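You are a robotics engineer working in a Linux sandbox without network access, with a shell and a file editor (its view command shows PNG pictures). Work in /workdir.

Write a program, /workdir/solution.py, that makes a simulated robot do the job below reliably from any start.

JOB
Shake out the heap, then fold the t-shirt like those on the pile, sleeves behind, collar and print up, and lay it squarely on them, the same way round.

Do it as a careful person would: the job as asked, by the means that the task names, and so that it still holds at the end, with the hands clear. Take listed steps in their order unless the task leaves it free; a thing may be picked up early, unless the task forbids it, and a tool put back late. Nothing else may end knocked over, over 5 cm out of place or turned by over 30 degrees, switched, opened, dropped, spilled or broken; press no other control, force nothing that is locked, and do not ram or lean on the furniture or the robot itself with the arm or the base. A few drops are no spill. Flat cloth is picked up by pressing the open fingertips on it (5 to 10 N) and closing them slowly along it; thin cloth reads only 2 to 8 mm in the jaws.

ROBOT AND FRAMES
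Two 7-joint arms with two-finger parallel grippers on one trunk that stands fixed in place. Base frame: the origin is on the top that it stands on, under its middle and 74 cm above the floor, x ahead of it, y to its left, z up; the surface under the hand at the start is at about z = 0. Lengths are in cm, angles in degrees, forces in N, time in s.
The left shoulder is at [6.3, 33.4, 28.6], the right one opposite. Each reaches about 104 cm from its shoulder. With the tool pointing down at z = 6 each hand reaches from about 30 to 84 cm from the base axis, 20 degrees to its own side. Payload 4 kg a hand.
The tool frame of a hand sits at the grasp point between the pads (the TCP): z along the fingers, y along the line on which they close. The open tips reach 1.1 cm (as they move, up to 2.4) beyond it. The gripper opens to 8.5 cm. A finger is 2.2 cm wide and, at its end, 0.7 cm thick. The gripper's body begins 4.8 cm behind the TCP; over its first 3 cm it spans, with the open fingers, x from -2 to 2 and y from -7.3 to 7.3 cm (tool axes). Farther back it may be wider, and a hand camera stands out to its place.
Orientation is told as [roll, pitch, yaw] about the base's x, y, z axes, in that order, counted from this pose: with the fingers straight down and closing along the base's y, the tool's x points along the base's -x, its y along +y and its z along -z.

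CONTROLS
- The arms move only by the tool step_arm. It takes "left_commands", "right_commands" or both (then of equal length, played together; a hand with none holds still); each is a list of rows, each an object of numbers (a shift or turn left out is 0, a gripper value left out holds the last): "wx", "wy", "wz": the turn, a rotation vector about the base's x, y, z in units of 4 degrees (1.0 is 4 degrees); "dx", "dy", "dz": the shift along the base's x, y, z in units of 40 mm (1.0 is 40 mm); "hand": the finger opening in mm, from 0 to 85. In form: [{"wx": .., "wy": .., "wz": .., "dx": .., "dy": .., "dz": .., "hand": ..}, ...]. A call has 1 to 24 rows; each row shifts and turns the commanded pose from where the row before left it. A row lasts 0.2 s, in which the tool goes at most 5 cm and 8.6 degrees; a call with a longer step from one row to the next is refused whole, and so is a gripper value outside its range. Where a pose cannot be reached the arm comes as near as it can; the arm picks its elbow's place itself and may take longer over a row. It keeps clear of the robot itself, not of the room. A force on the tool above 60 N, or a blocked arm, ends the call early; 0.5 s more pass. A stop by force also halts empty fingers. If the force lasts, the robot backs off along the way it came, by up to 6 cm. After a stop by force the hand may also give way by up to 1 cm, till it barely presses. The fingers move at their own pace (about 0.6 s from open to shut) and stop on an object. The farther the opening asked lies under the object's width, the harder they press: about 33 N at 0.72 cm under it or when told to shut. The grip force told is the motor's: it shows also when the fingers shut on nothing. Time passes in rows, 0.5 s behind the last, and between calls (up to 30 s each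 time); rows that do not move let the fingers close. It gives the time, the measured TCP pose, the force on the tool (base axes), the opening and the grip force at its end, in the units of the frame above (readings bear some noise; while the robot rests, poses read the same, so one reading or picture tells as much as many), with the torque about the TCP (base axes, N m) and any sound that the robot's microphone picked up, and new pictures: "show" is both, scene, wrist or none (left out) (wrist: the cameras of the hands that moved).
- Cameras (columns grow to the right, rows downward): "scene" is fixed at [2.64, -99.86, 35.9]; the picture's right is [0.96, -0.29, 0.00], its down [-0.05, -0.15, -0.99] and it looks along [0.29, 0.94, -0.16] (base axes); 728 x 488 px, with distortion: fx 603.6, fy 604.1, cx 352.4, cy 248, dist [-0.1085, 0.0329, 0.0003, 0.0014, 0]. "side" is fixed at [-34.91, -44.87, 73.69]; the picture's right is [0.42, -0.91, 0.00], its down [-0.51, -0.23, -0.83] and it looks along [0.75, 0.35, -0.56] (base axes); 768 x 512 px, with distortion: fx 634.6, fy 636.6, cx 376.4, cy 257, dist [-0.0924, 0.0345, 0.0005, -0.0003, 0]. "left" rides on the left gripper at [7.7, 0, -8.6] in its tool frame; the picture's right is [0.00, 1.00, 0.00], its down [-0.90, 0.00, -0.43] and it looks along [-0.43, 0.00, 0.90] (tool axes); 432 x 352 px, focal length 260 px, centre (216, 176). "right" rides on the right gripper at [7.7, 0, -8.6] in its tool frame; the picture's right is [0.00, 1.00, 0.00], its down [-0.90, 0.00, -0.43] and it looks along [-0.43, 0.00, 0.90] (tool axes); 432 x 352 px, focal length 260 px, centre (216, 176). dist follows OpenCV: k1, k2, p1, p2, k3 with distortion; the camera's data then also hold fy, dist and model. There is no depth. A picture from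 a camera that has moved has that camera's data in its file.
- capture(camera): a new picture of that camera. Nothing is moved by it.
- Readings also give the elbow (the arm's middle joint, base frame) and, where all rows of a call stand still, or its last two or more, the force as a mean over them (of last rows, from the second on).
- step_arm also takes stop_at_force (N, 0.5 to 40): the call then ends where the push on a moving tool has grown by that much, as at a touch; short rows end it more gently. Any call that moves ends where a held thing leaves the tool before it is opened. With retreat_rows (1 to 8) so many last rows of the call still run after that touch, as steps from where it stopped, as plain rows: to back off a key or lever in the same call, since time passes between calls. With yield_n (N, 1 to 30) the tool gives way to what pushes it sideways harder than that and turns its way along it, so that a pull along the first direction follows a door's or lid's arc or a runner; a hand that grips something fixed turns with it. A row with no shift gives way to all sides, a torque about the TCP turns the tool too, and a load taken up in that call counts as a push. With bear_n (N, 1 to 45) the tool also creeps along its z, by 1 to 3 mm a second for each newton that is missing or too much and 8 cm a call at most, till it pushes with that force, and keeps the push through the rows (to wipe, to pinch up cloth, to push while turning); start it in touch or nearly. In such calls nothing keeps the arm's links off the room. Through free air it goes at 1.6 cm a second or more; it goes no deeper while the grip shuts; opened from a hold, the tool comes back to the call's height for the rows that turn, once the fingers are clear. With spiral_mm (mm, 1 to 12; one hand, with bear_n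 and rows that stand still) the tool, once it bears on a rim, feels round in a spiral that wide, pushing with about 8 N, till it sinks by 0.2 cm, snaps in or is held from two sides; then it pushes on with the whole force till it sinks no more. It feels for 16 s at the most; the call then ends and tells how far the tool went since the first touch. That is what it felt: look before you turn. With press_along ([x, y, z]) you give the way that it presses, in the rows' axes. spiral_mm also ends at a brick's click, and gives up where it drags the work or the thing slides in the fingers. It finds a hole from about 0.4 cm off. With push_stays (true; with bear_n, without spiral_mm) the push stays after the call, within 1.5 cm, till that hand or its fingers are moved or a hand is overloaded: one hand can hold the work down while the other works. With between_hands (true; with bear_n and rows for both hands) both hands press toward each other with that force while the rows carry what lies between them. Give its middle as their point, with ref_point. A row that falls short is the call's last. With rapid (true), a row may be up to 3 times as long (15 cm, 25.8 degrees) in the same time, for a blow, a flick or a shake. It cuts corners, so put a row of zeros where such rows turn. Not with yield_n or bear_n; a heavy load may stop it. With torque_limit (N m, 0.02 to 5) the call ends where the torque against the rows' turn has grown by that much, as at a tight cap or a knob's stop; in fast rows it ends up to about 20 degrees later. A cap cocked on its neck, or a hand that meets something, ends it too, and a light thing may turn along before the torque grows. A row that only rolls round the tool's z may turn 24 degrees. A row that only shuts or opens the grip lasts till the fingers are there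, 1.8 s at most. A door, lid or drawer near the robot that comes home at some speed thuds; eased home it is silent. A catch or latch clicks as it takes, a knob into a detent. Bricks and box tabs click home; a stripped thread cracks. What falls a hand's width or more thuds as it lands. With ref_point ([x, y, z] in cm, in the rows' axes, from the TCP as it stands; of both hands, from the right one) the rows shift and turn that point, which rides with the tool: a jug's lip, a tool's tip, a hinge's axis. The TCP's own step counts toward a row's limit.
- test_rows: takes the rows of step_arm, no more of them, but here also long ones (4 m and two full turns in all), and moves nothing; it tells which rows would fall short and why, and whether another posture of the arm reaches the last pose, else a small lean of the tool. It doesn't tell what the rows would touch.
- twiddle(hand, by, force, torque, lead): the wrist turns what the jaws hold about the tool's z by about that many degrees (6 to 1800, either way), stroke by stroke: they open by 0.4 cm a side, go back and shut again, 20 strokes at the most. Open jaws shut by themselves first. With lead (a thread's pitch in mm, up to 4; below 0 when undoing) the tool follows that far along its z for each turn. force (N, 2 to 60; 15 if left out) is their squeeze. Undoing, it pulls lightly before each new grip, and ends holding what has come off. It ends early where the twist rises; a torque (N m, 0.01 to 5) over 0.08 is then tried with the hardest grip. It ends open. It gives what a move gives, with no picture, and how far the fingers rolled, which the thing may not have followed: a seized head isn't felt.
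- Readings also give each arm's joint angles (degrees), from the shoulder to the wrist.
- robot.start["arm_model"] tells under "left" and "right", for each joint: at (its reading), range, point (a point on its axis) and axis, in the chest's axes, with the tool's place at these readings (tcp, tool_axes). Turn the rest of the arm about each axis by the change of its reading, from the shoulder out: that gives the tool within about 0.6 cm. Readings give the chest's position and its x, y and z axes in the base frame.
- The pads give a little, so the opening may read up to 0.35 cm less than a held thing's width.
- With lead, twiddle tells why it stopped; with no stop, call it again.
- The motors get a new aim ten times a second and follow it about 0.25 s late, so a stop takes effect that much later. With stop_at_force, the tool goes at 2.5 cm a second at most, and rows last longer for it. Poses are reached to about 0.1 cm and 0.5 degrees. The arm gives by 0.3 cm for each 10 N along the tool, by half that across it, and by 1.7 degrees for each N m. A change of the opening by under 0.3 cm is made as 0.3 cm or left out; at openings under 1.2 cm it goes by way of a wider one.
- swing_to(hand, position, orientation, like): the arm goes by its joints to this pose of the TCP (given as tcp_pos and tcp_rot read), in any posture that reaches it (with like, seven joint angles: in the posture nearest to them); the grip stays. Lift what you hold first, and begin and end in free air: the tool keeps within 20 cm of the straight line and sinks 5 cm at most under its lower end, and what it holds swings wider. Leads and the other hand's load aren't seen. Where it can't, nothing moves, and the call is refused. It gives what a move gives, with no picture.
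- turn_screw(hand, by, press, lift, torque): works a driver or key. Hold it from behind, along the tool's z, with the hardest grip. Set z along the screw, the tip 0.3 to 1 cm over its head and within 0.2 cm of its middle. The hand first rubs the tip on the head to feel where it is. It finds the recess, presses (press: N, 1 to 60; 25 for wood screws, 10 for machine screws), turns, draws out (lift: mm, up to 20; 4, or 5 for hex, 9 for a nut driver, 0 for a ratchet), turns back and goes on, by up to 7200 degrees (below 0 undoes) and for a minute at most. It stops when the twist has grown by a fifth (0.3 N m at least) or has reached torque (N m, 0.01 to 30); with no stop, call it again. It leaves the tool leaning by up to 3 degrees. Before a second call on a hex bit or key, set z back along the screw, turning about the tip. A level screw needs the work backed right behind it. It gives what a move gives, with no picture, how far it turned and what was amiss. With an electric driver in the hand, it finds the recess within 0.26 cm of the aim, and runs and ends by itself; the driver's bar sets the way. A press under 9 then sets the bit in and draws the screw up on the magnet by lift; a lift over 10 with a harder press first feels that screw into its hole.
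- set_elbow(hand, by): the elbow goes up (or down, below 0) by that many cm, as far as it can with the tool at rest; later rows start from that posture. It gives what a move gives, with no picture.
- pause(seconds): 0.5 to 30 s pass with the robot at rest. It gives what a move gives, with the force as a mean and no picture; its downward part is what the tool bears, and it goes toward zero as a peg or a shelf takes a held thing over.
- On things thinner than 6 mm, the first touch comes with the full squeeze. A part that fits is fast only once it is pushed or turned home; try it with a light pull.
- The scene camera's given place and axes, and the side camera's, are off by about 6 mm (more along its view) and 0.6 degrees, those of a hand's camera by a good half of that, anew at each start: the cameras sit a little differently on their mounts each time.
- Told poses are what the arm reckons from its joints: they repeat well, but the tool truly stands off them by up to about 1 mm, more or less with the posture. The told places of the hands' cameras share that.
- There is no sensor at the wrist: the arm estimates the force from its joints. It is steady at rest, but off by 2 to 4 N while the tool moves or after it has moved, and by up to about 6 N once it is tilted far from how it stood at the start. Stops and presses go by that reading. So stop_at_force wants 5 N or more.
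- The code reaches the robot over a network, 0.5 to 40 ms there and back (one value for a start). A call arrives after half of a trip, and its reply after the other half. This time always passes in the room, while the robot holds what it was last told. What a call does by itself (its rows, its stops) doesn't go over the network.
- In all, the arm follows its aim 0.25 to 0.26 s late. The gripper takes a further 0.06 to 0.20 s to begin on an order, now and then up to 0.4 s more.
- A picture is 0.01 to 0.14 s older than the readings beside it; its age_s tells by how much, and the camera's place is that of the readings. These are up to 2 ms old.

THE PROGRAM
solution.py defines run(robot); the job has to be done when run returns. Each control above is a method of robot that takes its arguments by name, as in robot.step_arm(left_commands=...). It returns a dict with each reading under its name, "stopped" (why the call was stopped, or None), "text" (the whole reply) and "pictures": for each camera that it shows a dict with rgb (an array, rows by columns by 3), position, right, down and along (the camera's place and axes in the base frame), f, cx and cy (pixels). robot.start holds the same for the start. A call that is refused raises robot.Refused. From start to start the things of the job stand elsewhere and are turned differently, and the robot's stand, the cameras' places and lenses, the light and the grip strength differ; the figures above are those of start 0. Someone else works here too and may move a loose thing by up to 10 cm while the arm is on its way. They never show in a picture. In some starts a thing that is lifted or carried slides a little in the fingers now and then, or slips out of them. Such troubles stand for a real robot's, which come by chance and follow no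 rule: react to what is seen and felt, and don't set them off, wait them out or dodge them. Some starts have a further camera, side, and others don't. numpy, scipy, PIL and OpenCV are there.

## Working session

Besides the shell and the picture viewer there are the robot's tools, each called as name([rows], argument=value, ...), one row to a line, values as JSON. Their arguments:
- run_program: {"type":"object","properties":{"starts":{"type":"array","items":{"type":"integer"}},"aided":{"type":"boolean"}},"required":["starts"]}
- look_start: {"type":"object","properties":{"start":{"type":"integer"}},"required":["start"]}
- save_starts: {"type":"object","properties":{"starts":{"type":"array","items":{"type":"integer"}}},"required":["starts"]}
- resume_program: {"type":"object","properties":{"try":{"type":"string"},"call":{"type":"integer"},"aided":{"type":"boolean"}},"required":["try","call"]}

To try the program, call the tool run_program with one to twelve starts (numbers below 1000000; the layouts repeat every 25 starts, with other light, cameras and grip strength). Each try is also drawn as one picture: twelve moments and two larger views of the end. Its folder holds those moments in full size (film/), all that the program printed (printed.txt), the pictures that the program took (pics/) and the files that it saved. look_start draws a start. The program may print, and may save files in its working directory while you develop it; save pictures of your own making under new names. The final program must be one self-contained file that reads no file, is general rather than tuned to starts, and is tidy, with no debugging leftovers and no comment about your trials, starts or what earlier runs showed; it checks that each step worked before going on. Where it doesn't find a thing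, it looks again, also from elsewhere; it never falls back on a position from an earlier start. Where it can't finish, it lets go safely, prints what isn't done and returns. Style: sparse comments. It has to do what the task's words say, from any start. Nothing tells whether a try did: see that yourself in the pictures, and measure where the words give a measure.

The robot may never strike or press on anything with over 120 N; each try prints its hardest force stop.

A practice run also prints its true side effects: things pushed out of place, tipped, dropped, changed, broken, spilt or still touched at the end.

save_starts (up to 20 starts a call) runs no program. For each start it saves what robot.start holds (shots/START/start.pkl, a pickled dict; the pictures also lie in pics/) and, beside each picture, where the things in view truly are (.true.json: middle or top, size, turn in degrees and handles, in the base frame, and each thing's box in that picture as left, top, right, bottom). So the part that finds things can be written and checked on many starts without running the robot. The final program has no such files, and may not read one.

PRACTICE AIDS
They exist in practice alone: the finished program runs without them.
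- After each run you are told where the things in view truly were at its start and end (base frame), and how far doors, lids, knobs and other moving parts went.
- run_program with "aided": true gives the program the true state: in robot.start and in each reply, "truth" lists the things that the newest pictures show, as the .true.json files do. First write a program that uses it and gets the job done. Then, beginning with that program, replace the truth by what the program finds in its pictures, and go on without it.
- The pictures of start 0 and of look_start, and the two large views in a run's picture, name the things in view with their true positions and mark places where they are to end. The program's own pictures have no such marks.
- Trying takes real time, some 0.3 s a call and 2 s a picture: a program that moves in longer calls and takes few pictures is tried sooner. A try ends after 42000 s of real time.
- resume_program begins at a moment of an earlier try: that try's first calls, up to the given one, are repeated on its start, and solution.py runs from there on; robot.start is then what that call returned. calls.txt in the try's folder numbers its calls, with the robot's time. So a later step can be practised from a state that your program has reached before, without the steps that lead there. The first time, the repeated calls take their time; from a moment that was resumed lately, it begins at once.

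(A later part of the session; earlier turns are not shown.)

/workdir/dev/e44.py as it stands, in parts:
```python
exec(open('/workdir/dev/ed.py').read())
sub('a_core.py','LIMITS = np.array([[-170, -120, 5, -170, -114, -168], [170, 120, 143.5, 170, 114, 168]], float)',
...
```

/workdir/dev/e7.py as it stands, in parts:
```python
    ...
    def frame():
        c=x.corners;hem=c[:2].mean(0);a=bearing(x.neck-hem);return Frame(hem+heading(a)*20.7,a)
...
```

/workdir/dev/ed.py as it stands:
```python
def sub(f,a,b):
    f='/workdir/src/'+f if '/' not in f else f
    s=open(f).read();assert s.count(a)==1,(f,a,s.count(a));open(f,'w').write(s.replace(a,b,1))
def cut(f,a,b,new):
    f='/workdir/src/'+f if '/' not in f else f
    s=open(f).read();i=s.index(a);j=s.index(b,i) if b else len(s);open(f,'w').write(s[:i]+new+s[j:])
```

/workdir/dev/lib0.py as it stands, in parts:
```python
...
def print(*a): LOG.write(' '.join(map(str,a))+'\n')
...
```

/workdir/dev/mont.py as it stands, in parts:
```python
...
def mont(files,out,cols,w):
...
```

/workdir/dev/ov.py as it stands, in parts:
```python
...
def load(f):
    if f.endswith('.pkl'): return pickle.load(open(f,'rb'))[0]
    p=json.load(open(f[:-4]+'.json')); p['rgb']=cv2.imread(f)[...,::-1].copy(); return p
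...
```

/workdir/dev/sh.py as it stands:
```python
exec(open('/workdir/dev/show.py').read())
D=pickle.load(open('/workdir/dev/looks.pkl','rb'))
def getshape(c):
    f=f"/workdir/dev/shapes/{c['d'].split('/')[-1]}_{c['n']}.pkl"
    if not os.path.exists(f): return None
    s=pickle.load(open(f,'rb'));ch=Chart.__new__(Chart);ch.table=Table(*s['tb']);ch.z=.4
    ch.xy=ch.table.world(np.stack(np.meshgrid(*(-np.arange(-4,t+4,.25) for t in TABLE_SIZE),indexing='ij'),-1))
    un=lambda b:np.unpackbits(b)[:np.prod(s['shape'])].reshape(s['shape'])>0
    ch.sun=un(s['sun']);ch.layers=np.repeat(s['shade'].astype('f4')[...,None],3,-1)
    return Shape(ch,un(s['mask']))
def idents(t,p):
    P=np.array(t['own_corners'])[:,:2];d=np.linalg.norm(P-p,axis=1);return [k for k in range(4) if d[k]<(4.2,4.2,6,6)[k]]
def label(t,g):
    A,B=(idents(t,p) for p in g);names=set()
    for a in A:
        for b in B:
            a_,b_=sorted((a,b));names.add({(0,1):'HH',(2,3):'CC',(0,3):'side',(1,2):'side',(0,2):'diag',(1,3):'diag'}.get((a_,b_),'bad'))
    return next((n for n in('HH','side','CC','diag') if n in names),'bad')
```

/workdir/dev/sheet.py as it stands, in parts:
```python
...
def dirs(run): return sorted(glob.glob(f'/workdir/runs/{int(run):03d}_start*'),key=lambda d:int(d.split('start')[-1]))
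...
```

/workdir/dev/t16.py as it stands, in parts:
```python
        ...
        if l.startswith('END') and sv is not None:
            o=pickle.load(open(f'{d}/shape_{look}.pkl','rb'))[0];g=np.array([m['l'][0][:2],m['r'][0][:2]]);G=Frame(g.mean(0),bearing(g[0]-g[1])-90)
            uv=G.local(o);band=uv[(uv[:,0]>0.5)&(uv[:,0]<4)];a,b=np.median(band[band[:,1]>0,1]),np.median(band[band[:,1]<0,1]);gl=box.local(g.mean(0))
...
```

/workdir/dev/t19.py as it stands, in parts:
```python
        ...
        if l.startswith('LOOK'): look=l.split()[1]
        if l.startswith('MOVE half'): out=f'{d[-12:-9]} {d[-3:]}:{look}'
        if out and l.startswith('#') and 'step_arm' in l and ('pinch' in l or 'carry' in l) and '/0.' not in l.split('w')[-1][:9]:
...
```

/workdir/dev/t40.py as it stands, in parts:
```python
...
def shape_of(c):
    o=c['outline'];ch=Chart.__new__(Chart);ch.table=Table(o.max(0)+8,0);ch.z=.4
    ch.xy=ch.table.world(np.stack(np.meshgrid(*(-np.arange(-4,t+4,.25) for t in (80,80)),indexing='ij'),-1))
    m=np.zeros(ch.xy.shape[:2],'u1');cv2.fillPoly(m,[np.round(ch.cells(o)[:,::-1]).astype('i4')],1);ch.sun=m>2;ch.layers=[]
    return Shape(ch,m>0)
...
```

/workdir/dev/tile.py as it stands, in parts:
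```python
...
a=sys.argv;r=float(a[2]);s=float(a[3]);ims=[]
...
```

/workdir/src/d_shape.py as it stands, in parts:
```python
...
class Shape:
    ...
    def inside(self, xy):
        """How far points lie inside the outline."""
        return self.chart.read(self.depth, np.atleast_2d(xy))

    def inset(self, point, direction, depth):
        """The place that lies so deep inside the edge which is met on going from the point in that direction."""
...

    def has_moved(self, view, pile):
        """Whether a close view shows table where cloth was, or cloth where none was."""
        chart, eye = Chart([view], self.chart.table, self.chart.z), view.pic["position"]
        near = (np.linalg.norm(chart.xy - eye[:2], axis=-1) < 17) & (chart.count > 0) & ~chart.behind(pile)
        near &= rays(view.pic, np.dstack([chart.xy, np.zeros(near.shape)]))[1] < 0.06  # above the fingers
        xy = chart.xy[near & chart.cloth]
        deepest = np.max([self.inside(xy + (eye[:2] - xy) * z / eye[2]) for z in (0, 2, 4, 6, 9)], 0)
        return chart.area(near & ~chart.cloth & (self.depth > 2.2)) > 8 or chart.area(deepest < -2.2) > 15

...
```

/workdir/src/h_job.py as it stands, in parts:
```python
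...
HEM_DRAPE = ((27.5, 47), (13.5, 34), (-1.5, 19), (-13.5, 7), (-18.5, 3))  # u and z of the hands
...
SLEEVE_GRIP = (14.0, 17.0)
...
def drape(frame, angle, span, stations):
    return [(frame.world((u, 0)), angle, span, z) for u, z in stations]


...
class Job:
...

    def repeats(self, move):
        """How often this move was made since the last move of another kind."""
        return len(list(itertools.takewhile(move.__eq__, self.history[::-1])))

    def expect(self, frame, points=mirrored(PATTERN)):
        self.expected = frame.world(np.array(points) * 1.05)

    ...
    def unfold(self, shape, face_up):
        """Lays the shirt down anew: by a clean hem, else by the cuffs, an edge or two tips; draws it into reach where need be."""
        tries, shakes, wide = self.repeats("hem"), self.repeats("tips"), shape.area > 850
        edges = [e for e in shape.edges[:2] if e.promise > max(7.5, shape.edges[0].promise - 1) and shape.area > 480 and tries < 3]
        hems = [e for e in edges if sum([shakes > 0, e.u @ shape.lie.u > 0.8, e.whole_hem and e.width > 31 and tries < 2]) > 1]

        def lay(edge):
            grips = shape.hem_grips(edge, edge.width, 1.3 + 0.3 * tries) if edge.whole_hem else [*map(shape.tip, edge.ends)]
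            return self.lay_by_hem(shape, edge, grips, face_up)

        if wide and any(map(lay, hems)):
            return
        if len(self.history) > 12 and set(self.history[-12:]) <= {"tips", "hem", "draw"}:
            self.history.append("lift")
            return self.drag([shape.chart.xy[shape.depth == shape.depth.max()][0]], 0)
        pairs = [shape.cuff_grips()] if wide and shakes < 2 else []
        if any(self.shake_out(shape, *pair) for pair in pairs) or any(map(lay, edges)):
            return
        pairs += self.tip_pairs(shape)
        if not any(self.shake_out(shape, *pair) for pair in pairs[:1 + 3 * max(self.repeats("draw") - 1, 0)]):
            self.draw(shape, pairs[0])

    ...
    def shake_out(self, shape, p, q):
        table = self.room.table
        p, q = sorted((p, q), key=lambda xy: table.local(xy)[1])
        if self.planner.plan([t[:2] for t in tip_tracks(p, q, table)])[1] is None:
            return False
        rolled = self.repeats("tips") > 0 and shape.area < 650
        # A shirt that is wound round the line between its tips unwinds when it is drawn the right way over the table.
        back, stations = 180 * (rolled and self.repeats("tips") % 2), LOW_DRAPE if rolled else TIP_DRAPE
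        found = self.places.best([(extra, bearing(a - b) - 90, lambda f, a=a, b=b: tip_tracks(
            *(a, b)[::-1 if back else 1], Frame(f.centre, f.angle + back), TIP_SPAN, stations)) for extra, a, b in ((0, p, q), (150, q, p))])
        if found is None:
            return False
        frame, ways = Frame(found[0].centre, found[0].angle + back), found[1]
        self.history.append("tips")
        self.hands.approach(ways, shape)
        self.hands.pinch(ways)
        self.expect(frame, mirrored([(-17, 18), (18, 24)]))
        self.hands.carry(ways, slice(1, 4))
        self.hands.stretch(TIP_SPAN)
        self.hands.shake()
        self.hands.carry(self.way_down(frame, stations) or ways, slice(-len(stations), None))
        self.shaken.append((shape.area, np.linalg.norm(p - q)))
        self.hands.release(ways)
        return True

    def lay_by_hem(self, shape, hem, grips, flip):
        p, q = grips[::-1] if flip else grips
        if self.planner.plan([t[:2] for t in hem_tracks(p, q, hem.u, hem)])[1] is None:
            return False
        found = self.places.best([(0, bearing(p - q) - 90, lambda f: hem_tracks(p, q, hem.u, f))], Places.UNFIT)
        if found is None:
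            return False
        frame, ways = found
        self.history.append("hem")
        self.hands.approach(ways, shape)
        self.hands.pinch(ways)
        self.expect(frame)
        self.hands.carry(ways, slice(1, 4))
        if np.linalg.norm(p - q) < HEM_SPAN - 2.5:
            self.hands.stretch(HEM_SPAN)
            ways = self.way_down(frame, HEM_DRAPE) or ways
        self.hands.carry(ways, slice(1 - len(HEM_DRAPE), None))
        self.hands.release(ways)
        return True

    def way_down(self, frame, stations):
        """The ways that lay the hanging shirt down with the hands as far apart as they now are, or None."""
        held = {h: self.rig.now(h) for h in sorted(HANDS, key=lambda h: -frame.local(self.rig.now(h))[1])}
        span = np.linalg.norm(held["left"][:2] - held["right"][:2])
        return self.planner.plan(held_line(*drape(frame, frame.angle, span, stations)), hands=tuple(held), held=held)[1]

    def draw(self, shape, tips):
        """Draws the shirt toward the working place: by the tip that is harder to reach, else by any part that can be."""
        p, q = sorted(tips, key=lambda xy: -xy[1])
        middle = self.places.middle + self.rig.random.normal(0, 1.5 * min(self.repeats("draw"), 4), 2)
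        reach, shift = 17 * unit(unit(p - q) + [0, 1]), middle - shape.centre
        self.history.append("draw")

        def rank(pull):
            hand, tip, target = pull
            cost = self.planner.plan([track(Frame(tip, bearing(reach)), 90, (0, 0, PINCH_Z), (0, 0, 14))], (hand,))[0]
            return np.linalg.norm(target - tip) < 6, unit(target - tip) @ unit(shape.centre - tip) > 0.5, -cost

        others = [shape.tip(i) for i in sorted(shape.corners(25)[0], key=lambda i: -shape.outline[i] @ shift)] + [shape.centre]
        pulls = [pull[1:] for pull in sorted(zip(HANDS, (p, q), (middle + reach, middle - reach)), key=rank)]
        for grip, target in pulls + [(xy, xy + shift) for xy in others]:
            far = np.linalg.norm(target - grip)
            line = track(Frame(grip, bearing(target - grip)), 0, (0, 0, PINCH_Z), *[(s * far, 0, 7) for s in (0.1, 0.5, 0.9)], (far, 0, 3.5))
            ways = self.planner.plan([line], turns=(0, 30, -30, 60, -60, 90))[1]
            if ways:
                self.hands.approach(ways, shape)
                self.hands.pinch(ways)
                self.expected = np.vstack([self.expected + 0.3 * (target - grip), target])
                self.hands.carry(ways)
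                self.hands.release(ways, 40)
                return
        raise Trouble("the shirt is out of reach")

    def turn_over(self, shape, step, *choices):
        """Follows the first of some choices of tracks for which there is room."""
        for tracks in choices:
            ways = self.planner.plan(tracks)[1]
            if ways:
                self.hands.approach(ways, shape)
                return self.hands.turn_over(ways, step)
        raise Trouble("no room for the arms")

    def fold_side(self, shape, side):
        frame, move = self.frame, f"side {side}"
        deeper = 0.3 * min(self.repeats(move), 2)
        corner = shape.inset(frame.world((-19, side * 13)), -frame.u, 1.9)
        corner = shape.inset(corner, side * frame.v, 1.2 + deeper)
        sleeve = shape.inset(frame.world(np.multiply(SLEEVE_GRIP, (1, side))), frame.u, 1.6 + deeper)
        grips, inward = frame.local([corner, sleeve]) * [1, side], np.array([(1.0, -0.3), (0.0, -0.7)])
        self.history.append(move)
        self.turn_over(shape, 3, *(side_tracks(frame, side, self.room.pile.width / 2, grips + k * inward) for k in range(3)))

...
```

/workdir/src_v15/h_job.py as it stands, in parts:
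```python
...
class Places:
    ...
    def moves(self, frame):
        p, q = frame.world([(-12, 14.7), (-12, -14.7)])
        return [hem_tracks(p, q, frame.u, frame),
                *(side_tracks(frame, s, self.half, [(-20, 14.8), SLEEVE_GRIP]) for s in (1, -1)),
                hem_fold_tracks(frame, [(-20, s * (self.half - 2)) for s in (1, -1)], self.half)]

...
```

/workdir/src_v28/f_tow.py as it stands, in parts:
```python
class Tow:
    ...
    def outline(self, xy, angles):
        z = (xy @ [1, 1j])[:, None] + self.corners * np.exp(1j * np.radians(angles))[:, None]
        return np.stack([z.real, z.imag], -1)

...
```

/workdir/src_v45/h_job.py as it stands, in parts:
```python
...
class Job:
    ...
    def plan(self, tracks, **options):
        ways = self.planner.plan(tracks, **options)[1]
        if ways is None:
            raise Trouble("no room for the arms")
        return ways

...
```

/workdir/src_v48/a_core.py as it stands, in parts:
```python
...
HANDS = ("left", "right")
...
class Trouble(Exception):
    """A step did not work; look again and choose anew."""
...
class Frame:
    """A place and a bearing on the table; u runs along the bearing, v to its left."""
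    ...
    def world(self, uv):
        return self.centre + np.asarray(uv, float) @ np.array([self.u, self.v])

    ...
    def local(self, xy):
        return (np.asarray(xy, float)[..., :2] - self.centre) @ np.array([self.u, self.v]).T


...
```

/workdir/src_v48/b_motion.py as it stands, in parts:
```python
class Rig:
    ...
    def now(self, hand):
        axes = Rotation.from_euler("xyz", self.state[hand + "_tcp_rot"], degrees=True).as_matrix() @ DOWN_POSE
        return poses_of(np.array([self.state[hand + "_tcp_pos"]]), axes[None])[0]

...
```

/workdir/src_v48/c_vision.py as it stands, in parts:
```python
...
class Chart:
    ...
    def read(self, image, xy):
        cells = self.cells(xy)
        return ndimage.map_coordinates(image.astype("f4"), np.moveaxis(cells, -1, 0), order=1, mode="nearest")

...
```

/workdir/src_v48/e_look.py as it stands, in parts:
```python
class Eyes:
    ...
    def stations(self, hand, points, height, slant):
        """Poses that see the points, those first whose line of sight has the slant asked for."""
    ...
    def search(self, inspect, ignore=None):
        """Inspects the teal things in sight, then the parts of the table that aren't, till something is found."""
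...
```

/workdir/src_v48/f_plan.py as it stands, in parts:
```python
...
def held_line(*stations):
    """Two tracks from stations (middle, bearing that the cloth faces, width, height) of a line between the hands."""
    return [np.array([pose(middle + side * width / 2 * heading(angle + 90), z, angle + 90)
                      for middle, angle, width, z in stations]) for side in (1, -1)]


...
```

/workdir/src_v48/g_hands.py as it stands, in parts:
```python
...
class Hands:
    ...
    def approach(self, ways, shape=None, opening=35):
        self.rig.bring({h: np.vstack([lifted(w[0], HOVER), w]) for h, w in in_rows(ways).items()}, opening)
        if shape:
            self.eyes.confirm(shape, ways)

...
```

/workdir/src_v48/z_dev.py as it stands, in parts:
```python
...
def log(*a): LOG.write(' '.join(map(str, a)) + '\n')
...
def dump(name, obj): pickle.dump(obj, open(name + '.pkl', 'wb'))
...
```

```bash
cd /workdir; ls; ls runs | tail -14; ls runs/049_start878 | head -30; ls runs/049_start878 | wc -l; grep -c cuff_grips src/*.py; df -h . | tail -1
```

```text
__pycache__
build.sh
dev
pics
runs
shots
solution.py
src
src_v15
src_v28
src_v38
src_v39
src_v41
src_v42
src_v43
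src_v44
src_v45
src_v48
start0
048_start870
048_start874
049_start875
049_start876
049_start877
049_start878
049_start883
049_start884
049_start885
049_start886
049_start887
049_start892
049_start893
049_start898
calls.txt
film.png
log.txt
look_0.pkl
look_1.pkl
look_10.pkl
look_11.pkl
look_12.pkl
look_13.pkl
look_14.pkl
look_15.pkl
look_16.pkl
look_17.pkl
look_18.pkl
look_19.pkl
look_2.pkl
look_20.pkl
look_21.pkl
look_22.pkl
look_23.pkl
look_24.pkl
look_3.pkl
look_4.pkl
look_5.pkl
look_6.pkl
look_7.pkl
look_8.pkl
look_9.pkl
look_e0.pkl
look_e1.pkl
199
src/a_core.py:0
src/b_motion.py:0
src/c_vision.py:0
src/d_shape.py:1
src/e_look.py:0
src/f_plan.py:0
src/f_transfer.py:0
src/g_hands.py:0
src/h_job.py:1
src/z_dev.py:0
/dev/vda        252G  4.0G   78G   5% /
```

```bash
cd /workdir && cp -r src src_v49; python3 dev/story.py 49 | sed 's/ F[-0-9,]*//g'; for d in runs/049_*; do grep -h FORCED $d/log.txt | sed "s|^|${d: -3} |"; done | tr '\n' ' '
```

```text
875 |0:A292 tips |1:A919/s15 hem |2:A1364 S[] side1 |3:A1098 S[1] side-1 |4:A709 S[-1,1] half |5:A375/s41 stack w0.71/0.69 w0.69 !left hand holds too little cloth |6:A230/s12 tips |7:A429/s21 tips |8:A987 hem |9:A1100 tips |10:A1202 hem |11:A1383 S[] side1
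876 |0:A304 tips |1:A909/s23 hem |2:A1337 S[] side1 |3:A1048 S[1] side-1 |4:A679 S[-1,1] tips |5:A787 hem |6:A1172 tips |7:A1322 S[] hem |8:A1393 S[] hem |9:A1418 S[] side1 !left hand holds too little cloth |10:A1377 S[] !cloth has no edge where one is expected |11:A1379 S[] !cloth has no edge where one is expected |12:A1377 S[] !cloth has no edge where one is expected |13:A1378 tips |14:A898 tips |15:A1332/s32 hem |16:A1284 hem |17:A1427 S[] side1
877 |0:A304 draw |1:A414 tips |2:A926/s4 hem |3:A1447 S[] side1 |4:A1083 S[1] side-1 |5:A663 S[-1,1] half |6:A298/s32 tips |7:A617 tips |8:A1117 hem |9:A1358 S[] side1
878 |0:A298 draw |1:A371 tips |2:A796 hem |3:A1313 tips |4:A1039 hem |5:A1437/s38 S[] hem |6:A1349 tips |7:A979 hem |8:A1384/s36 S[] hem |9:A1378 S[] side1 |10:A1072 S[1] side-1 |11:A791 S[-1,1] half |12:A380/s31 stack [#299 stop] w0.75/0.81 over [0.2 1. 0.3 0.3] shift [-0.2 0.8 2.2]  NEAT True off |13:A467 tips |14:A803 hem |15:A928/s11 tips |16:A517 hem |17:A806 hem |18:A850 hem |19:A841 tips |20:A823 hem |21:A1047 tips |22:A950 hem |23:A1008 tips |24:A771 hem
883 |0:A309 draw |1:A375 tips |2:A991/s13 hem |3:A1474/s36 S[] hem |4:A1344 S[] side1 |5:A974 tips |6:A853/s29 hem |7:A1149 tips |8:A1050 hem |9:A1434 S[] side1 !left hand holds too little cloth |10:A1443 S[] side1 |11:A1095 S[1] side-1 |12:A667 S[-1,1] half |13:A320/s37 stack w0.68/0.8 w0.65 !left hand holds too little cloth |14:A233/s24 tips [#318 stop] [#324 stop] !stopped in row 13 (right hand): arm was blocked; commanded p |15:A604/s8 tips |16:A790/s13 hem |17:A1321/s35 tips |18:A1050/s28 hem |19:A1344 S[] side1
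884 |0:A312 draw |1:A434 tips |2:A957 hem |3:A1397 S[] side1 |4:A1101 S[1] side-1 |5:A704 S[-1,1] hem |6:A671 hem |7:A1266 tips |8:A1092 hem |9:A1449 S[] side1
885 |0:A297 tips |1:A979/s4 hem |2:A1390 S[] side1 |3:A1091 S[1] side-1 |4:A695 S[-1,1] half |5:A358/s34 tips |6:A630/s14 hem |7:A1442 S[] tips |8:A1284 hem |9:A1399 S[] side1
886 |0:A299 tips |1:A945/s14 hem |2:A1407 S[] side1 |3:A1118 S[1] side-1 |4:A744 S[-1,1] half |5:A326/s32 stack w0.64/0.67 over [ 0.6 -0.1 -0.1 0.7] shift [ 1.3 -0.3 3.4]  NEAT True off |6:A471 tips |7:A738 tips |8:A1010 hem |9:A1122 tips |10:A1115 hem |11:A1368 S[] side1
887 |0:A305 draw |1:A447 tips |2:A1025 hem |3:A1432 S[] side1 |4:A1100 S[1] side-1 |5:A736 S[-1,1] half |6:A379/s42 stack w0.6/0.6 !left hand holds too little cloth |7:A299/s13 tips |8:A546/s26 tips |9:A810 hem |10:A1228/s36 tips |11:A1365/s35 S[] hem |12:A1246 tips |13:A1103 tips |14:A1117 hem |15:A1442/s38 S[] hem |16:A1410 S[] side1
892 |0:A305 tips |1:A977/s15 hem |2:A1437 S[] side1 |3:A1099 S[1] side-1 |4:A698 S[-1,1] tips |5:A710 hem |6:A1036 tips |7:A1091 tips |8:A945 hem |9:A1233/s40 tips |10:A1161/s36 hem |11:A1405 S[] side1
893 |0:A310 tips |1:A928/s5 hem |2:A1420 S[] side1 |3:A1120 S[1] side-1 |4:A677 S[-1,1] half |5:A347/s37 tips |6:A660/s17 hem |7:A1403 tips |8:A1168 hem |9:A1415 S[] side1
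898 |0:A297 tips |1:A988/s11 hem |2:A1434 S[] side1 |3:A1063 S[1] side-1 |4:A707 S[-1,1] half |5:A368/s40 stack w0.69/0.79 w0.59 over [0.3 0.3 0.8 0.5] shift [ 0.9 -0.  3.8]  NEAT True off |6:A522/s35 tips |7:A748/s31 hem |8:A935/s42 tips |9:A1146/s36 hem |10:A1131 tips |11:A868 hem |12:A1386 S[] side1
875 FORCED drop 876 FORCED strip 877 FORCED halved 883 FORCED drop 884 FORCED strip 885 FORCED halved 887 FORCED drop 892 FORCED strip 893 FORCED halved 
```

```bash
cd /workdir && python3 dev/tile.py 49 32 3.4 7 876:8,9,10,13 883:4,5,9,10 878:2,3,4,5,6,7,13,14,15,16,17,18,19,20,21,22,23,24 887:12,13; sed -n '/^#315 /,/^#329 /p' runs/049_start883/log.txt | cut -c1-400; grep -h "TABLE" runs/049_start883/log.txt runs/048_start851/log.txt
```

```text
#315 [5350s t=701.7] swing_to/7 travel>raise_elbow>swing  l [38.2, 7.0, 12.7] F[1.2, -0.1, 0.8] w3.48/0.2 q[40, 27, 2, 108, 0, 45, -122]
#316 capture right <genexpr>>view>picture 
#317 capture left <genexpr>>view>picture 
MOVE tips {'r': ([36.9, -7.5, 2.7, -75.8], [9.4, 8.5, 3.5]), 'l': ([38.3, 7.0, 2.7, 84.2], [40.5, 39.6, 3.5])}
#318 [5426s t=706.7] step_arm/5 <genexpr>>shake_out>pinch stopped in row 5 (left hand): the force on the tool changed by as much as was asked; the commanded pose now lies on the row's line, as far along as the tool got l [38.7, 6.8, 4.0] F[1.5, 1.4, 6.2] w3.55/0.2 q[40, 37, 2, 113, -2, 29, -121] | r [36.9, -7.4, 3.5] F[-1.4, 0.4, 4.2] w3.48/0.0 q[24, 37, -6, 121, -31, 21, -75]
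#319 [5498s t=709.2] step_arm/3 <genexpr>>shake_out>pinch  l [38.7, 6.8, 3.8] F[0.1, -0.1, 5.9] w0.29/31.9 q[40, 37, 2, 112, -2, 29, -121] | r [37.1, -7.5, 3.4] F[0.8, 2.3, 6.8] w0.32/32.0 q[24, 37, -6, 121, -32, 21, -75]
#320 [5542s t=711.6] step_arm/9 <genexpr>>shake_out>carry  l [52.6, 6.6, 36.7] F[1.3, 0.0, -0.3] w0.29/31.6 q[28, 32, -3, 51, 1, 97, -75] | r [42.3, -3.8, 36.7] F[-1.3, 1.6, -1.8] w0.29/32.1 q[30, 4, 4, 99, -23, 56, -132]
#321 [5579s t=713.9] step_arm/15 <genexpr>>shake_out>stretch stopped in row 5 (right hand): the force on the tool changed by as much as was asked; the commanded pose now lies on the row's line, as far along as the tool got l [54.9, 8.7, 36.7] F[-1.9, -3.7, 1.2] w0.29/31.8 q[25, 34, -2, 48, 1, 98, -71] | r [40.1, -6.1, 36.8] F[2.2, 3.5, -2.0] w0.29/31.8 q[28, 0, 4, 103, -24, 56, -130]
#322 [5592s t=714.6] step_arm/1 <genexpr>>shake_out>stretch  l [53.9, 7.8, 36.8] F[1.6, -0.1, 0.5] w0.29/31.6 q[26, 33, -2, 50, 1, 97, -73] | r [41.0, -5.1, 36.7] F[-1.3, 1.5, -2.8] w0.29/31.9 q[29, 2, 4, 101, -23, 56, -130]
#323 [5623s t=716.9] step_arm/8 <genexpr>>shake_out>shake  l [53.8, 7.8, 36.8] F[2.1, 0.6, -1.0] w0.29/31.6 q[27, 33, -2, 50, 1, 98, -73] | r [41.0, -5.1, 36.7] F[-1.8, 1.5, -1.6] w0.29/31.6 q[28, 2, 3, 102, -24, 56, -130]
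#324 [5671s t=720.3] step_arm/13 <genexpr>>shake_out>carry stopped in row 13 (right hand): the arm was blocked; the commanded pose is now the measured one l [41.5, 35.8, 6.8] F[-6.5, -9.1, -1.7] w0.29/31.6 q[-7, 31, -2, 119, 0, 34, -39] | r [16.4, 10.0, 6.2] F[8.3, 8.0, -0.8] w0.29/32.0 q[57, 47, -3, 94, -26, 59, -158]
#325 [5684s t=721.3] pause/0 shake_out>carry>settle  
TROUBLE stopped in row 13 (right hand): the arm was blocked; the commanded pose is now the measured one < follow<carry<shake_out<<genexpr><unfold<fold
#326 [5697s t=722.3] pause/0 run>let_go>settle  
#327 [5722s t=724.5] step_arm/1 run>run>let_go  l [41.2, 35.4, 6.6] F[1.6, -0.5, -1.3] w3.48/0.0 q[-8, 31, -3, 119, 0, 34, -39] | r [16.8, 10.4, 6.4] F[-0.2, 0.4, 0.5] w3.55/0.0 q[58, 46, -3, 94, -26, 58, -159]
#328 [5729s t=725.8] step_arm/3 run>run>let_go  l [42.2, 36.1, 16.5] F[1.2, 0.4, 0.1] w3.48/0.1 q[-7, 19, -2, 112, 0, 50, -39] | r [15.7, 9.5, 15.6] F[0.6, -1.2, 0.0] w3.55/0.1 q[58, 38, -2, 91, -25, 71, -164]
#329 [5732s t=730.2] step_arm/19 look_from>bring>travel  r [31.6, -24.7, 29.9] F[-0.4, 0.3, 0.0] w8.47/0.1 q[11, -4, -6, 112, -1, 72, 1]
TABLE [88.9  9.4] -46.5
TABLE [11.  59.1] 45.0
```

View /workdir/dev/a.png

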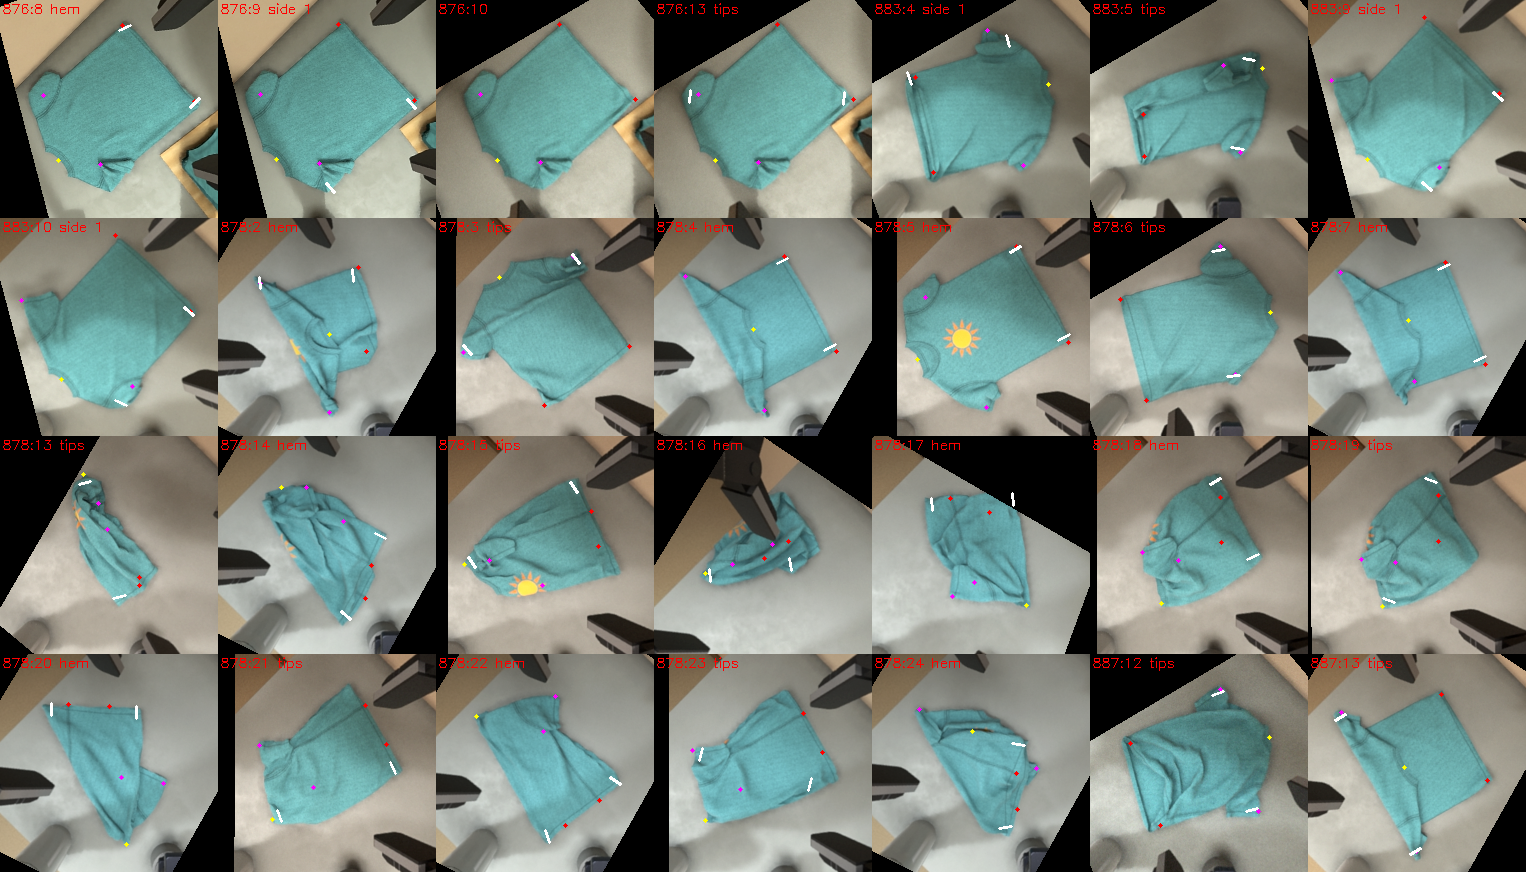

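```bash
cd /workdir && python3 - <<'E'
exec(open('dev/ed.py').read())
cut('h_job.py','    def repeats(self, move):','    def expect(self','''    def repeats(self, *moves):
        """How often these moves were made since the last move of another kind."""
        return len(list(itertools.takewhile(moves.__contains__, self.history[::-1])))

''')
sub('h_job.py','''if len(self.history) > 12 and set(self.history[-12:]) <= {"tips", "hem", "draw"}:''','''if self.repeats("tips", "hem", "draw") >= (8 if shape.area < 1100 else 14):''')
cut('h_job.py','    def way_down(self, frame, stations):','    def draw(self','''    def way_down(self, frame, stations):
        """The ways that lay the hanging shirt down with the hands as far apart as they now are; shorter where room lacks."""
        held = {h: self.rig.now(h) for h in sorted(HANDS, key=lambda h: -frame.local(self.rig.now(h))[1])}
        span, first = np.linalg.norm(held["left"][:2] - held["right"][:2]), stations[0][0]
        return self.plan(*(held_line(*drape(frame, frame.angle, span, [(first + share * (u - first), z) for u, z in stations]))
                           for share in (1, 0.85, 0.6, 0.2)), hands=tuple(held), held=held)

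''')
sub('h_job.py','self.way_down(frame, stations) or ways','self.way_down(frame, stations)')
sub('h_job.py','self.way_down(frame, HEM_DRAPE) or ways','self.way_down(frame, HEM_DRAPE)')
cut('h_job.py','    def turn_over(self, shape, step, *choices):','    def fold_side(self','''    def turn_over(self, shape, step, *choices):
        ways = self.plan(*choices)
        self.hands.approach(ways, shape)
        self.hands.turn_over(ways, step)

''')
sub('h_job.py','    def expect(self','''    def plan(self, *choices, **options):
        """The ways for the first of some choices of tracks for which there is room."""
        for tracks in choices:
            ways = self.planner.plan(tracks, **options)[1]
            if ways:
                return ways
        raise Trouble("no room for the arms")

    def expect(self''')
sub('d_shape.py','    def has_moved(self','''    def nearest(self, point, depth):
        """The place nearest to the point that lies so deep inside the outline."""
        xy = self.chart.xy[self.depth > depth]
        return xy[np.argsort(np.linalg.norm(xy - point, axis=1))[:5]].mean(0)

    def has_moved(self''')
E
cat dev/t38.py; python3 dev/data.py 48 49; cat > dev/t45.py <<'E'
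__name__='x';exec(open('/workdir/dev/t40.py').read())
import re
R=[]
for c in D:
    if not (c['move'] or '').startswith('side') or c['d'].split('/')[-1][:3]<'044': continue
    L=open(c['d']+'/log.txt').read().split(f"LOOK {c['n']} ")[1];m=re.search(r'SPREAD \[[^]]*\] \[([^]]*)\] (-?\d+)',L);f=Frame(np.array(m[1].split(),float),int(m[2]));side=int(c['move'][5:]);s=shape_of(c)
    try: old=f.local(s.inset(f.world((14,17*side)),f.u,1.6))*[1,side]
    except Trouble: old=np.full(2,np.nan)
    R.append(np.r_[old,s.inside(f.world(np.nan_to_num(old)*[1,side])),*[f.local(s.nearest(f.world(np.multiply(t,(1,side))),1.3))*[1,side] for t in((16,18.4),(15.2,17.9),(15.5,19))]])
R=np.array(R);print(len(R));print(np.nanpercentile(R,[0,2,10,50,90,98,100],axis=0))
E
python3 dev/t45.py
```

```text
# cuffs: in the strip, halved, on the pile (u, v in the shirt's own frame)
exec(open('/workdir/dev/sh.py').read())
import re
nums=lambda s:np.array([float(x) for x in re.findall(r'-?\d+\.?\d*',s.replace('float64',''))])
out=[]
for run in map(int,sys.argv[1:]):
  for d in dirs(run):
    fresh=False;strip=None;flat=None;half=None
    for l in open(d+'/log.txt'):
        if l.startswith('LOOK'): look=int(l.split()[1]);t=pickle.load(open(f'{d}/look_{look}.pkl','rb'))[1];C=np.array(t['own_corners'])[2:] if t else None
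        if l.startswith('PILE'): p=nums(l);pile=Frame(p[:2],p[2])
        if l.startswith('SPREAD [] '): p=nums(l);flat=Frame(p[:2],p[2]).local(C)
        if l.startswith('SPREAD [-1, 1]'): p=nums(l);strip=Frame(p[2:4],p[4]).local(C)
        if l.startswith('HALVED (') : h=nums(l);half=Frame(h[:2],h[2]).local(C);size=h[6:9]
        if l.startswith('MOVE stack'): fresh=True
        if l.startswith('END') and fresh and strip is not None and half is not None:
            fresh=False;t=eval(l[l.index('{'):]);c=pile.local(t['corners']);mid=np.mean([c[:,1].mean(),pile.local(t['centre'])[1]]);e=pile.local(np.array(t['own_corners'])[2:])-[0,mid]
            for k in(0,1): out.append((d[-12:-9],d[-3:],*flat[k],*strip[k],*half[k],*e[k],size[1]))
R=np.array([o[2:] for o in out]);R[:,[1,3,5,7]]*=np.sign(R[:,1:2]);R[:,[5,7]]*=-1
print('flat u v | strip u v | halved u v | end u v | width')
for o,r in sorted(zip(out,R),key=lambda x:-x[1][7])[:22]: print(*o[:2],r)
print(len(R),'percentiles');print(np.percentile(R,[10,50,90],axis=0));print(np.corrcoef(R.T)[7].round(2).tolist())
1270
139
[[11.7 17.   0.3 12.9 15.2 12.6 15.5 12.6 15.6]
 [12.7 17.   0.6 13.6 15.5 13.5 15.7 13.2 15.7]
 [13.7 17.   0.8 14.  16.  13.9 16.2 13.6 16.3]
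 [14.4 17.   1.2 14.5 16.8 14.3 16.9 14.1 17.1]
 [14.9 17.   1.4 14.8 17.5 14.6 17.5 14.4 18. ]
 [15.1 17.   1.5 15.1 17.7 14.9 17.6 14.7 18.4]
 [15.6 17.   1.5 15.4 18.  14.9 17.7 15.  18.4]]
```

```bash
cd /workdir && python3 - <<'E'
exec(open('dev/ed.py').read())
sub('h_job.py','sleeve = shape.inset(frame.world(np.multiply(SLEEVE_GRIP, (1, side))), frame.u, 1.6 + deeper)','sleeve = shape.nearest(frame.world(np.add(SLEEVE_GRIP, (1.2, 0.8)) * (1, side)), 1.25 + deeper)')
E
python3 dev/t38.py 41 43 44 45 48 49
```

```text
flat u v | strip u v | halved u v | end u v | width
045 835 [ 7.6 15.5  9.1  5.3 -6.8 10.3 -8.  10.4 20.7]
048 870 [ 9.3 16.5 11.5  6.7 -3.2 10.7 -3.7 10.1 20.4]
045 840 [ 8.8 17.9 13.   6.3 -1.7 10.4  0.6 10.1 19. ]
048 851 [ 9.7 14.7 10.6  5.4  0.7 10.5  1.2 10.  19.8]
044 802 [ 8.5 16.8 11.3  5.8 -3.5  8.8  1.   9.8 16.8]
044 814 [ 9.4 17.1 12.2  7.  -1.3  7.9 -0.7  9.2 18. ]
045 848 [ 9.2 17.1 11.9  7.8  0.6  9.   1.3  9.1 19. ]
044 822 [ 9.1 16.9 12.9  7.7 -0.9  8.7  2.3  9.  16.8]
045 840 [11.3 17.  10.8  6.6 -0.6  9.3  0.6  8.8 19.9]
045 840 [10.1 19.2 11.7  6.5 -3.4  8.6 -2.   8.8 19. ]
049 878 [11.7 21.3 14.8  5.7  2.2  9.1  1.   8.2 19.7]
045 843 [ 9.  15.7 10.   5.7 -1.2  8.1 -0.   8.  16.8]
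045 848 [ 8.  14.7 10.9  4.9 -0.2  8.5  1.6  7.8 19. ]
045 832 [10.3 18.6 10.7  4.1 -3.   7.8  1.7  7.8 17.1]
045 840 [ 9.7 18.7 12.9  7.4  2.  10.7  5.2  7.6 19.9]
048 857 [10.8 22.3 11.9  5.9 -2.2  8.9 -0.7  7.5 17.7]
048 874 [11.1 23.6 13.2  7.4 -4.5  6.1 -2.6  7.4 18.4]
044 812 [11.3 15.6 13.8  6.5  0.5  8.6  4.5  7.2 17.3]
044 820 [11.4 23.3 11.7  7.2 -4.2  7.7 -3.6  7.2 17.2]
044 800 [ 8.  15.9  9.9  5.5  1.3  7.4  1.8  7.1 18.9]
048 852 [ 8.7 18.2 10.4  6.8 -7.9  7.3 -9.2  7.1 17.1]
044 822 [10.6 16.  12.   6.9 -1.9  7.   1.   6.9 16.8]
80 percentiles
[[ 7.8 14.7  9.1  3.8 -3.2  3.2 -2.1  3.6 16.4]
 [ 9.7 17.1 11.7  5.7  0.8  6.7  2.2  6.1 17.1]
 [12.1 22.  13.5  7.4  3.9  9.1  5.1  8.8 19.7]]
[-0.31, -0.04, -0.22, 0.39, -0.56, 0.9, -0.41, 1.0, 0.3]
```

```bash
cd /workdir && cat > dev/t46.py <<'E'
# halved outlines: bulge of each side against the cuffs' true places
__name__='x';exec(open('/workdir/dev/t40.py').read())
import re
nums=lambda s:np.array([float(x) for x in re.findall(r'-?\d+\.?\d*',s.replace('float64',''))])
out=[]
for run in (41,43,44,45,48,49):
  for d in dirs(run):
    cur=None;fresh=False
    for l in open(d+'/log.txt'):
        if l.startswith('LOOK'): look=int(l.split()[1]);t=pickle.load(open(f'{d}/look_{look}.pkl','rb'))[1]
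        if l.startswith('PILE'): p=nums(l);pile=Frame(p[:2],p[2])
        if l.startswith('HALVED ('):
            h=nums(l);f=Frame(h[:2],h[2]);o=pickle.load(open(f'{d}/shape_{look}.pkl','rb'))[0];b=Frame(h[3:5],h[5])
            cur=dict(id=f'{d[-12:-9]} {d[-3:]}:{look}',o=f.local(o),cuff=f.local(np.array(t['own_corners'])[2:]),sun=f.local(b.world(h[9:11])),size=h[6:9],end=None,survey=None);out.append(cur)
        if l.startswith('MOVE stack'): fresh=True
        if l.startswith('SURVEY') and fresh and cur: cur['survey']=nums(l)[:7]
        if l.startswith('END') and fresh and cur:
            fresh=False;t=eval(l[l.index('{'):]);c=pile.local(t['corners']);mid=np.mean([c[:,1].mean(),pile.local(t['centre'])[1]]);cur['end']=pile.local(np.array(t['own_corners'])[2:])-[0,mid];cur['endid']=(d,int(l.split()[1]))
pickle.dump(out,open('dev/t46.pkl','wb'))
ims=[]
for c in sorted(out,key=lambda c:-np.abs(c['cuff'][:,1]-c['sun'][1]).max())[:48]:
    im=np.full((200,180,3),255,'u1');px=lambda P:(np.array([90,105])-np.atleast_2d(P)[:,::-1]*7).astype('i4')
    cv2.fillPoly(im,[px(c['o'])],(200,200,120));cv2.circle(im,tuple(map(int,px(c['sun'])[0])),5,(0,200,255),-1)
    for p in px(c['cuff']): cv2.circle(im,tuple(map(int,p)),3,(255,0,255),-1)
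    if c['end'] is not None:
        for p in px(c['end']): cv2.circle(im,tuple(map(int,p)),3,(0,0,255),1)
    cv2.putText(im,c['id'],(2,12),0,.42,(0,0,0),1)
    if c['survey'] is not None: cv2.putText(im,str(c['survey'][[1,3,5]]),(2,197),0,.42,(0,0,0),1)
    ims.append(im)
mont(ims,'/workdir/dev/a.png',8,180);print(len(out))
E
python3 dev/t46.py
```

```text
57
```

View /workdir/dev/a.png

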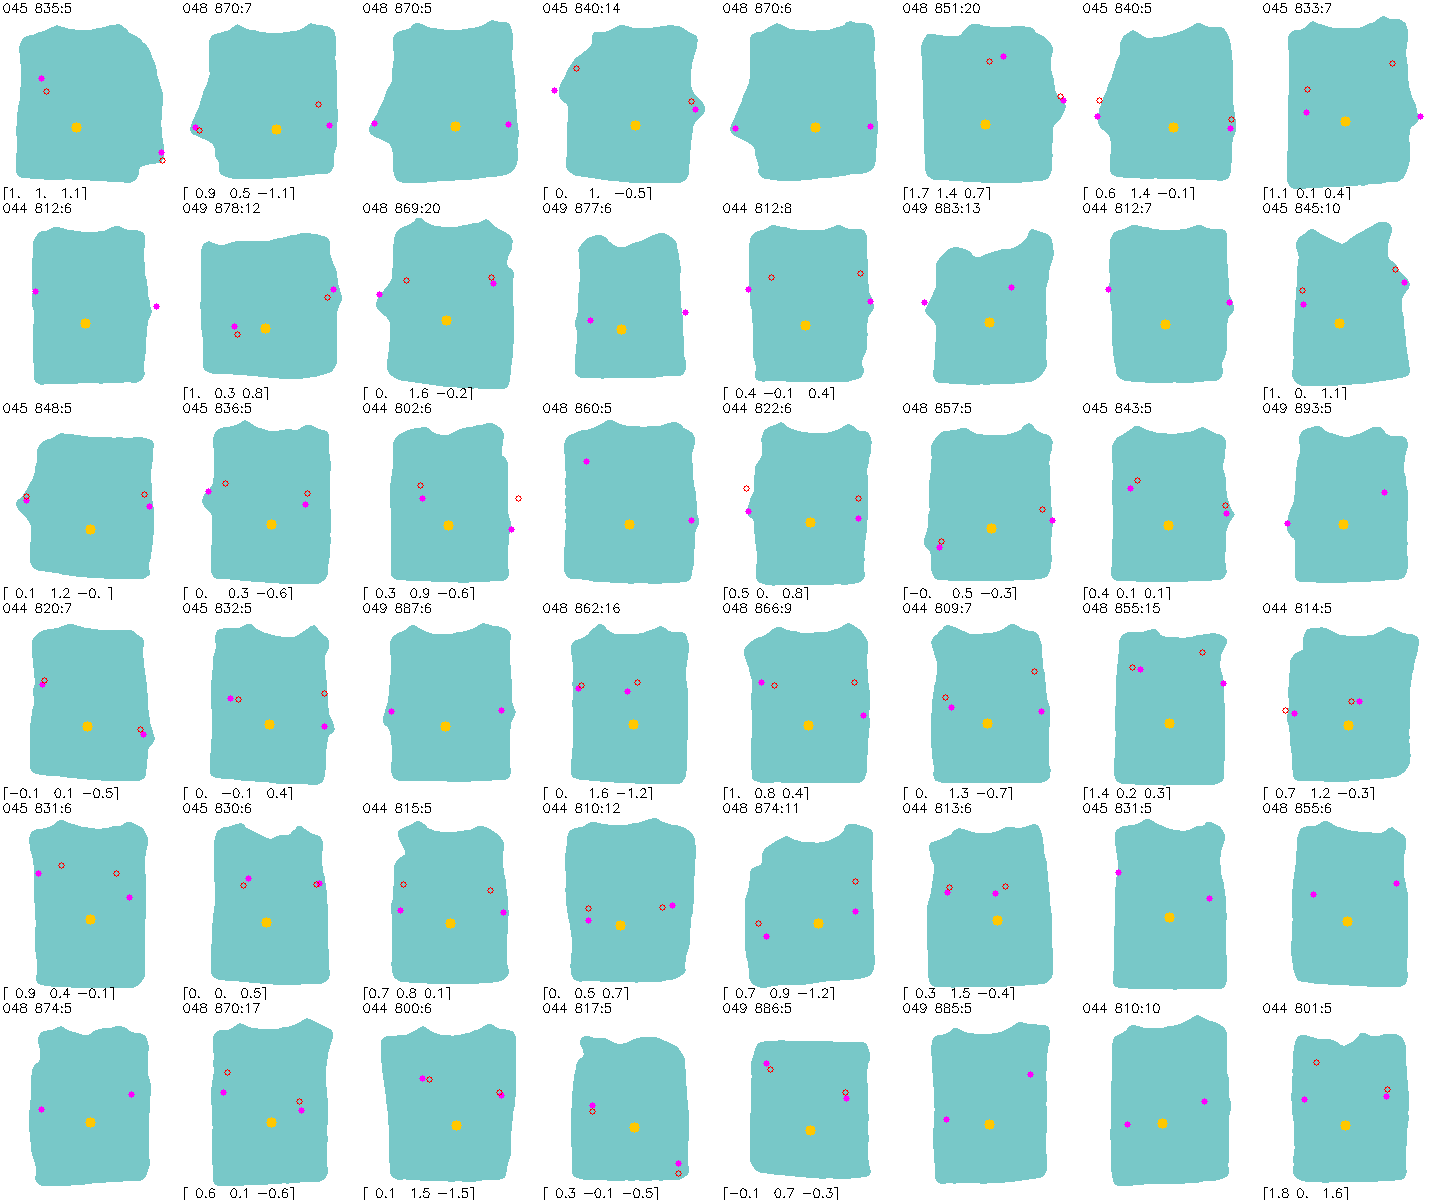

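```bash
cd /workdir && python3 dev/tile.py 45 17 11 4 835:e0 840:e0,f0 848:e0 && cp dev/a.png dev/b.png && python3 dev/tile.py 48 17 11 4 870:e0 851:e0 874:e0 857:f0 && cp dev/a.png dev/c.png && python3 dev/tile.py 44 17 11 4 802:e0 814:e0 822:e0 800:e0 && python3 -c "
import cv2,numpy as np
cv2.imwrite('dev/a.png',np.vstack([cv2.imread(f'dev/{k}.png') for k in 'bca']))"
```

```text
(no output)
```

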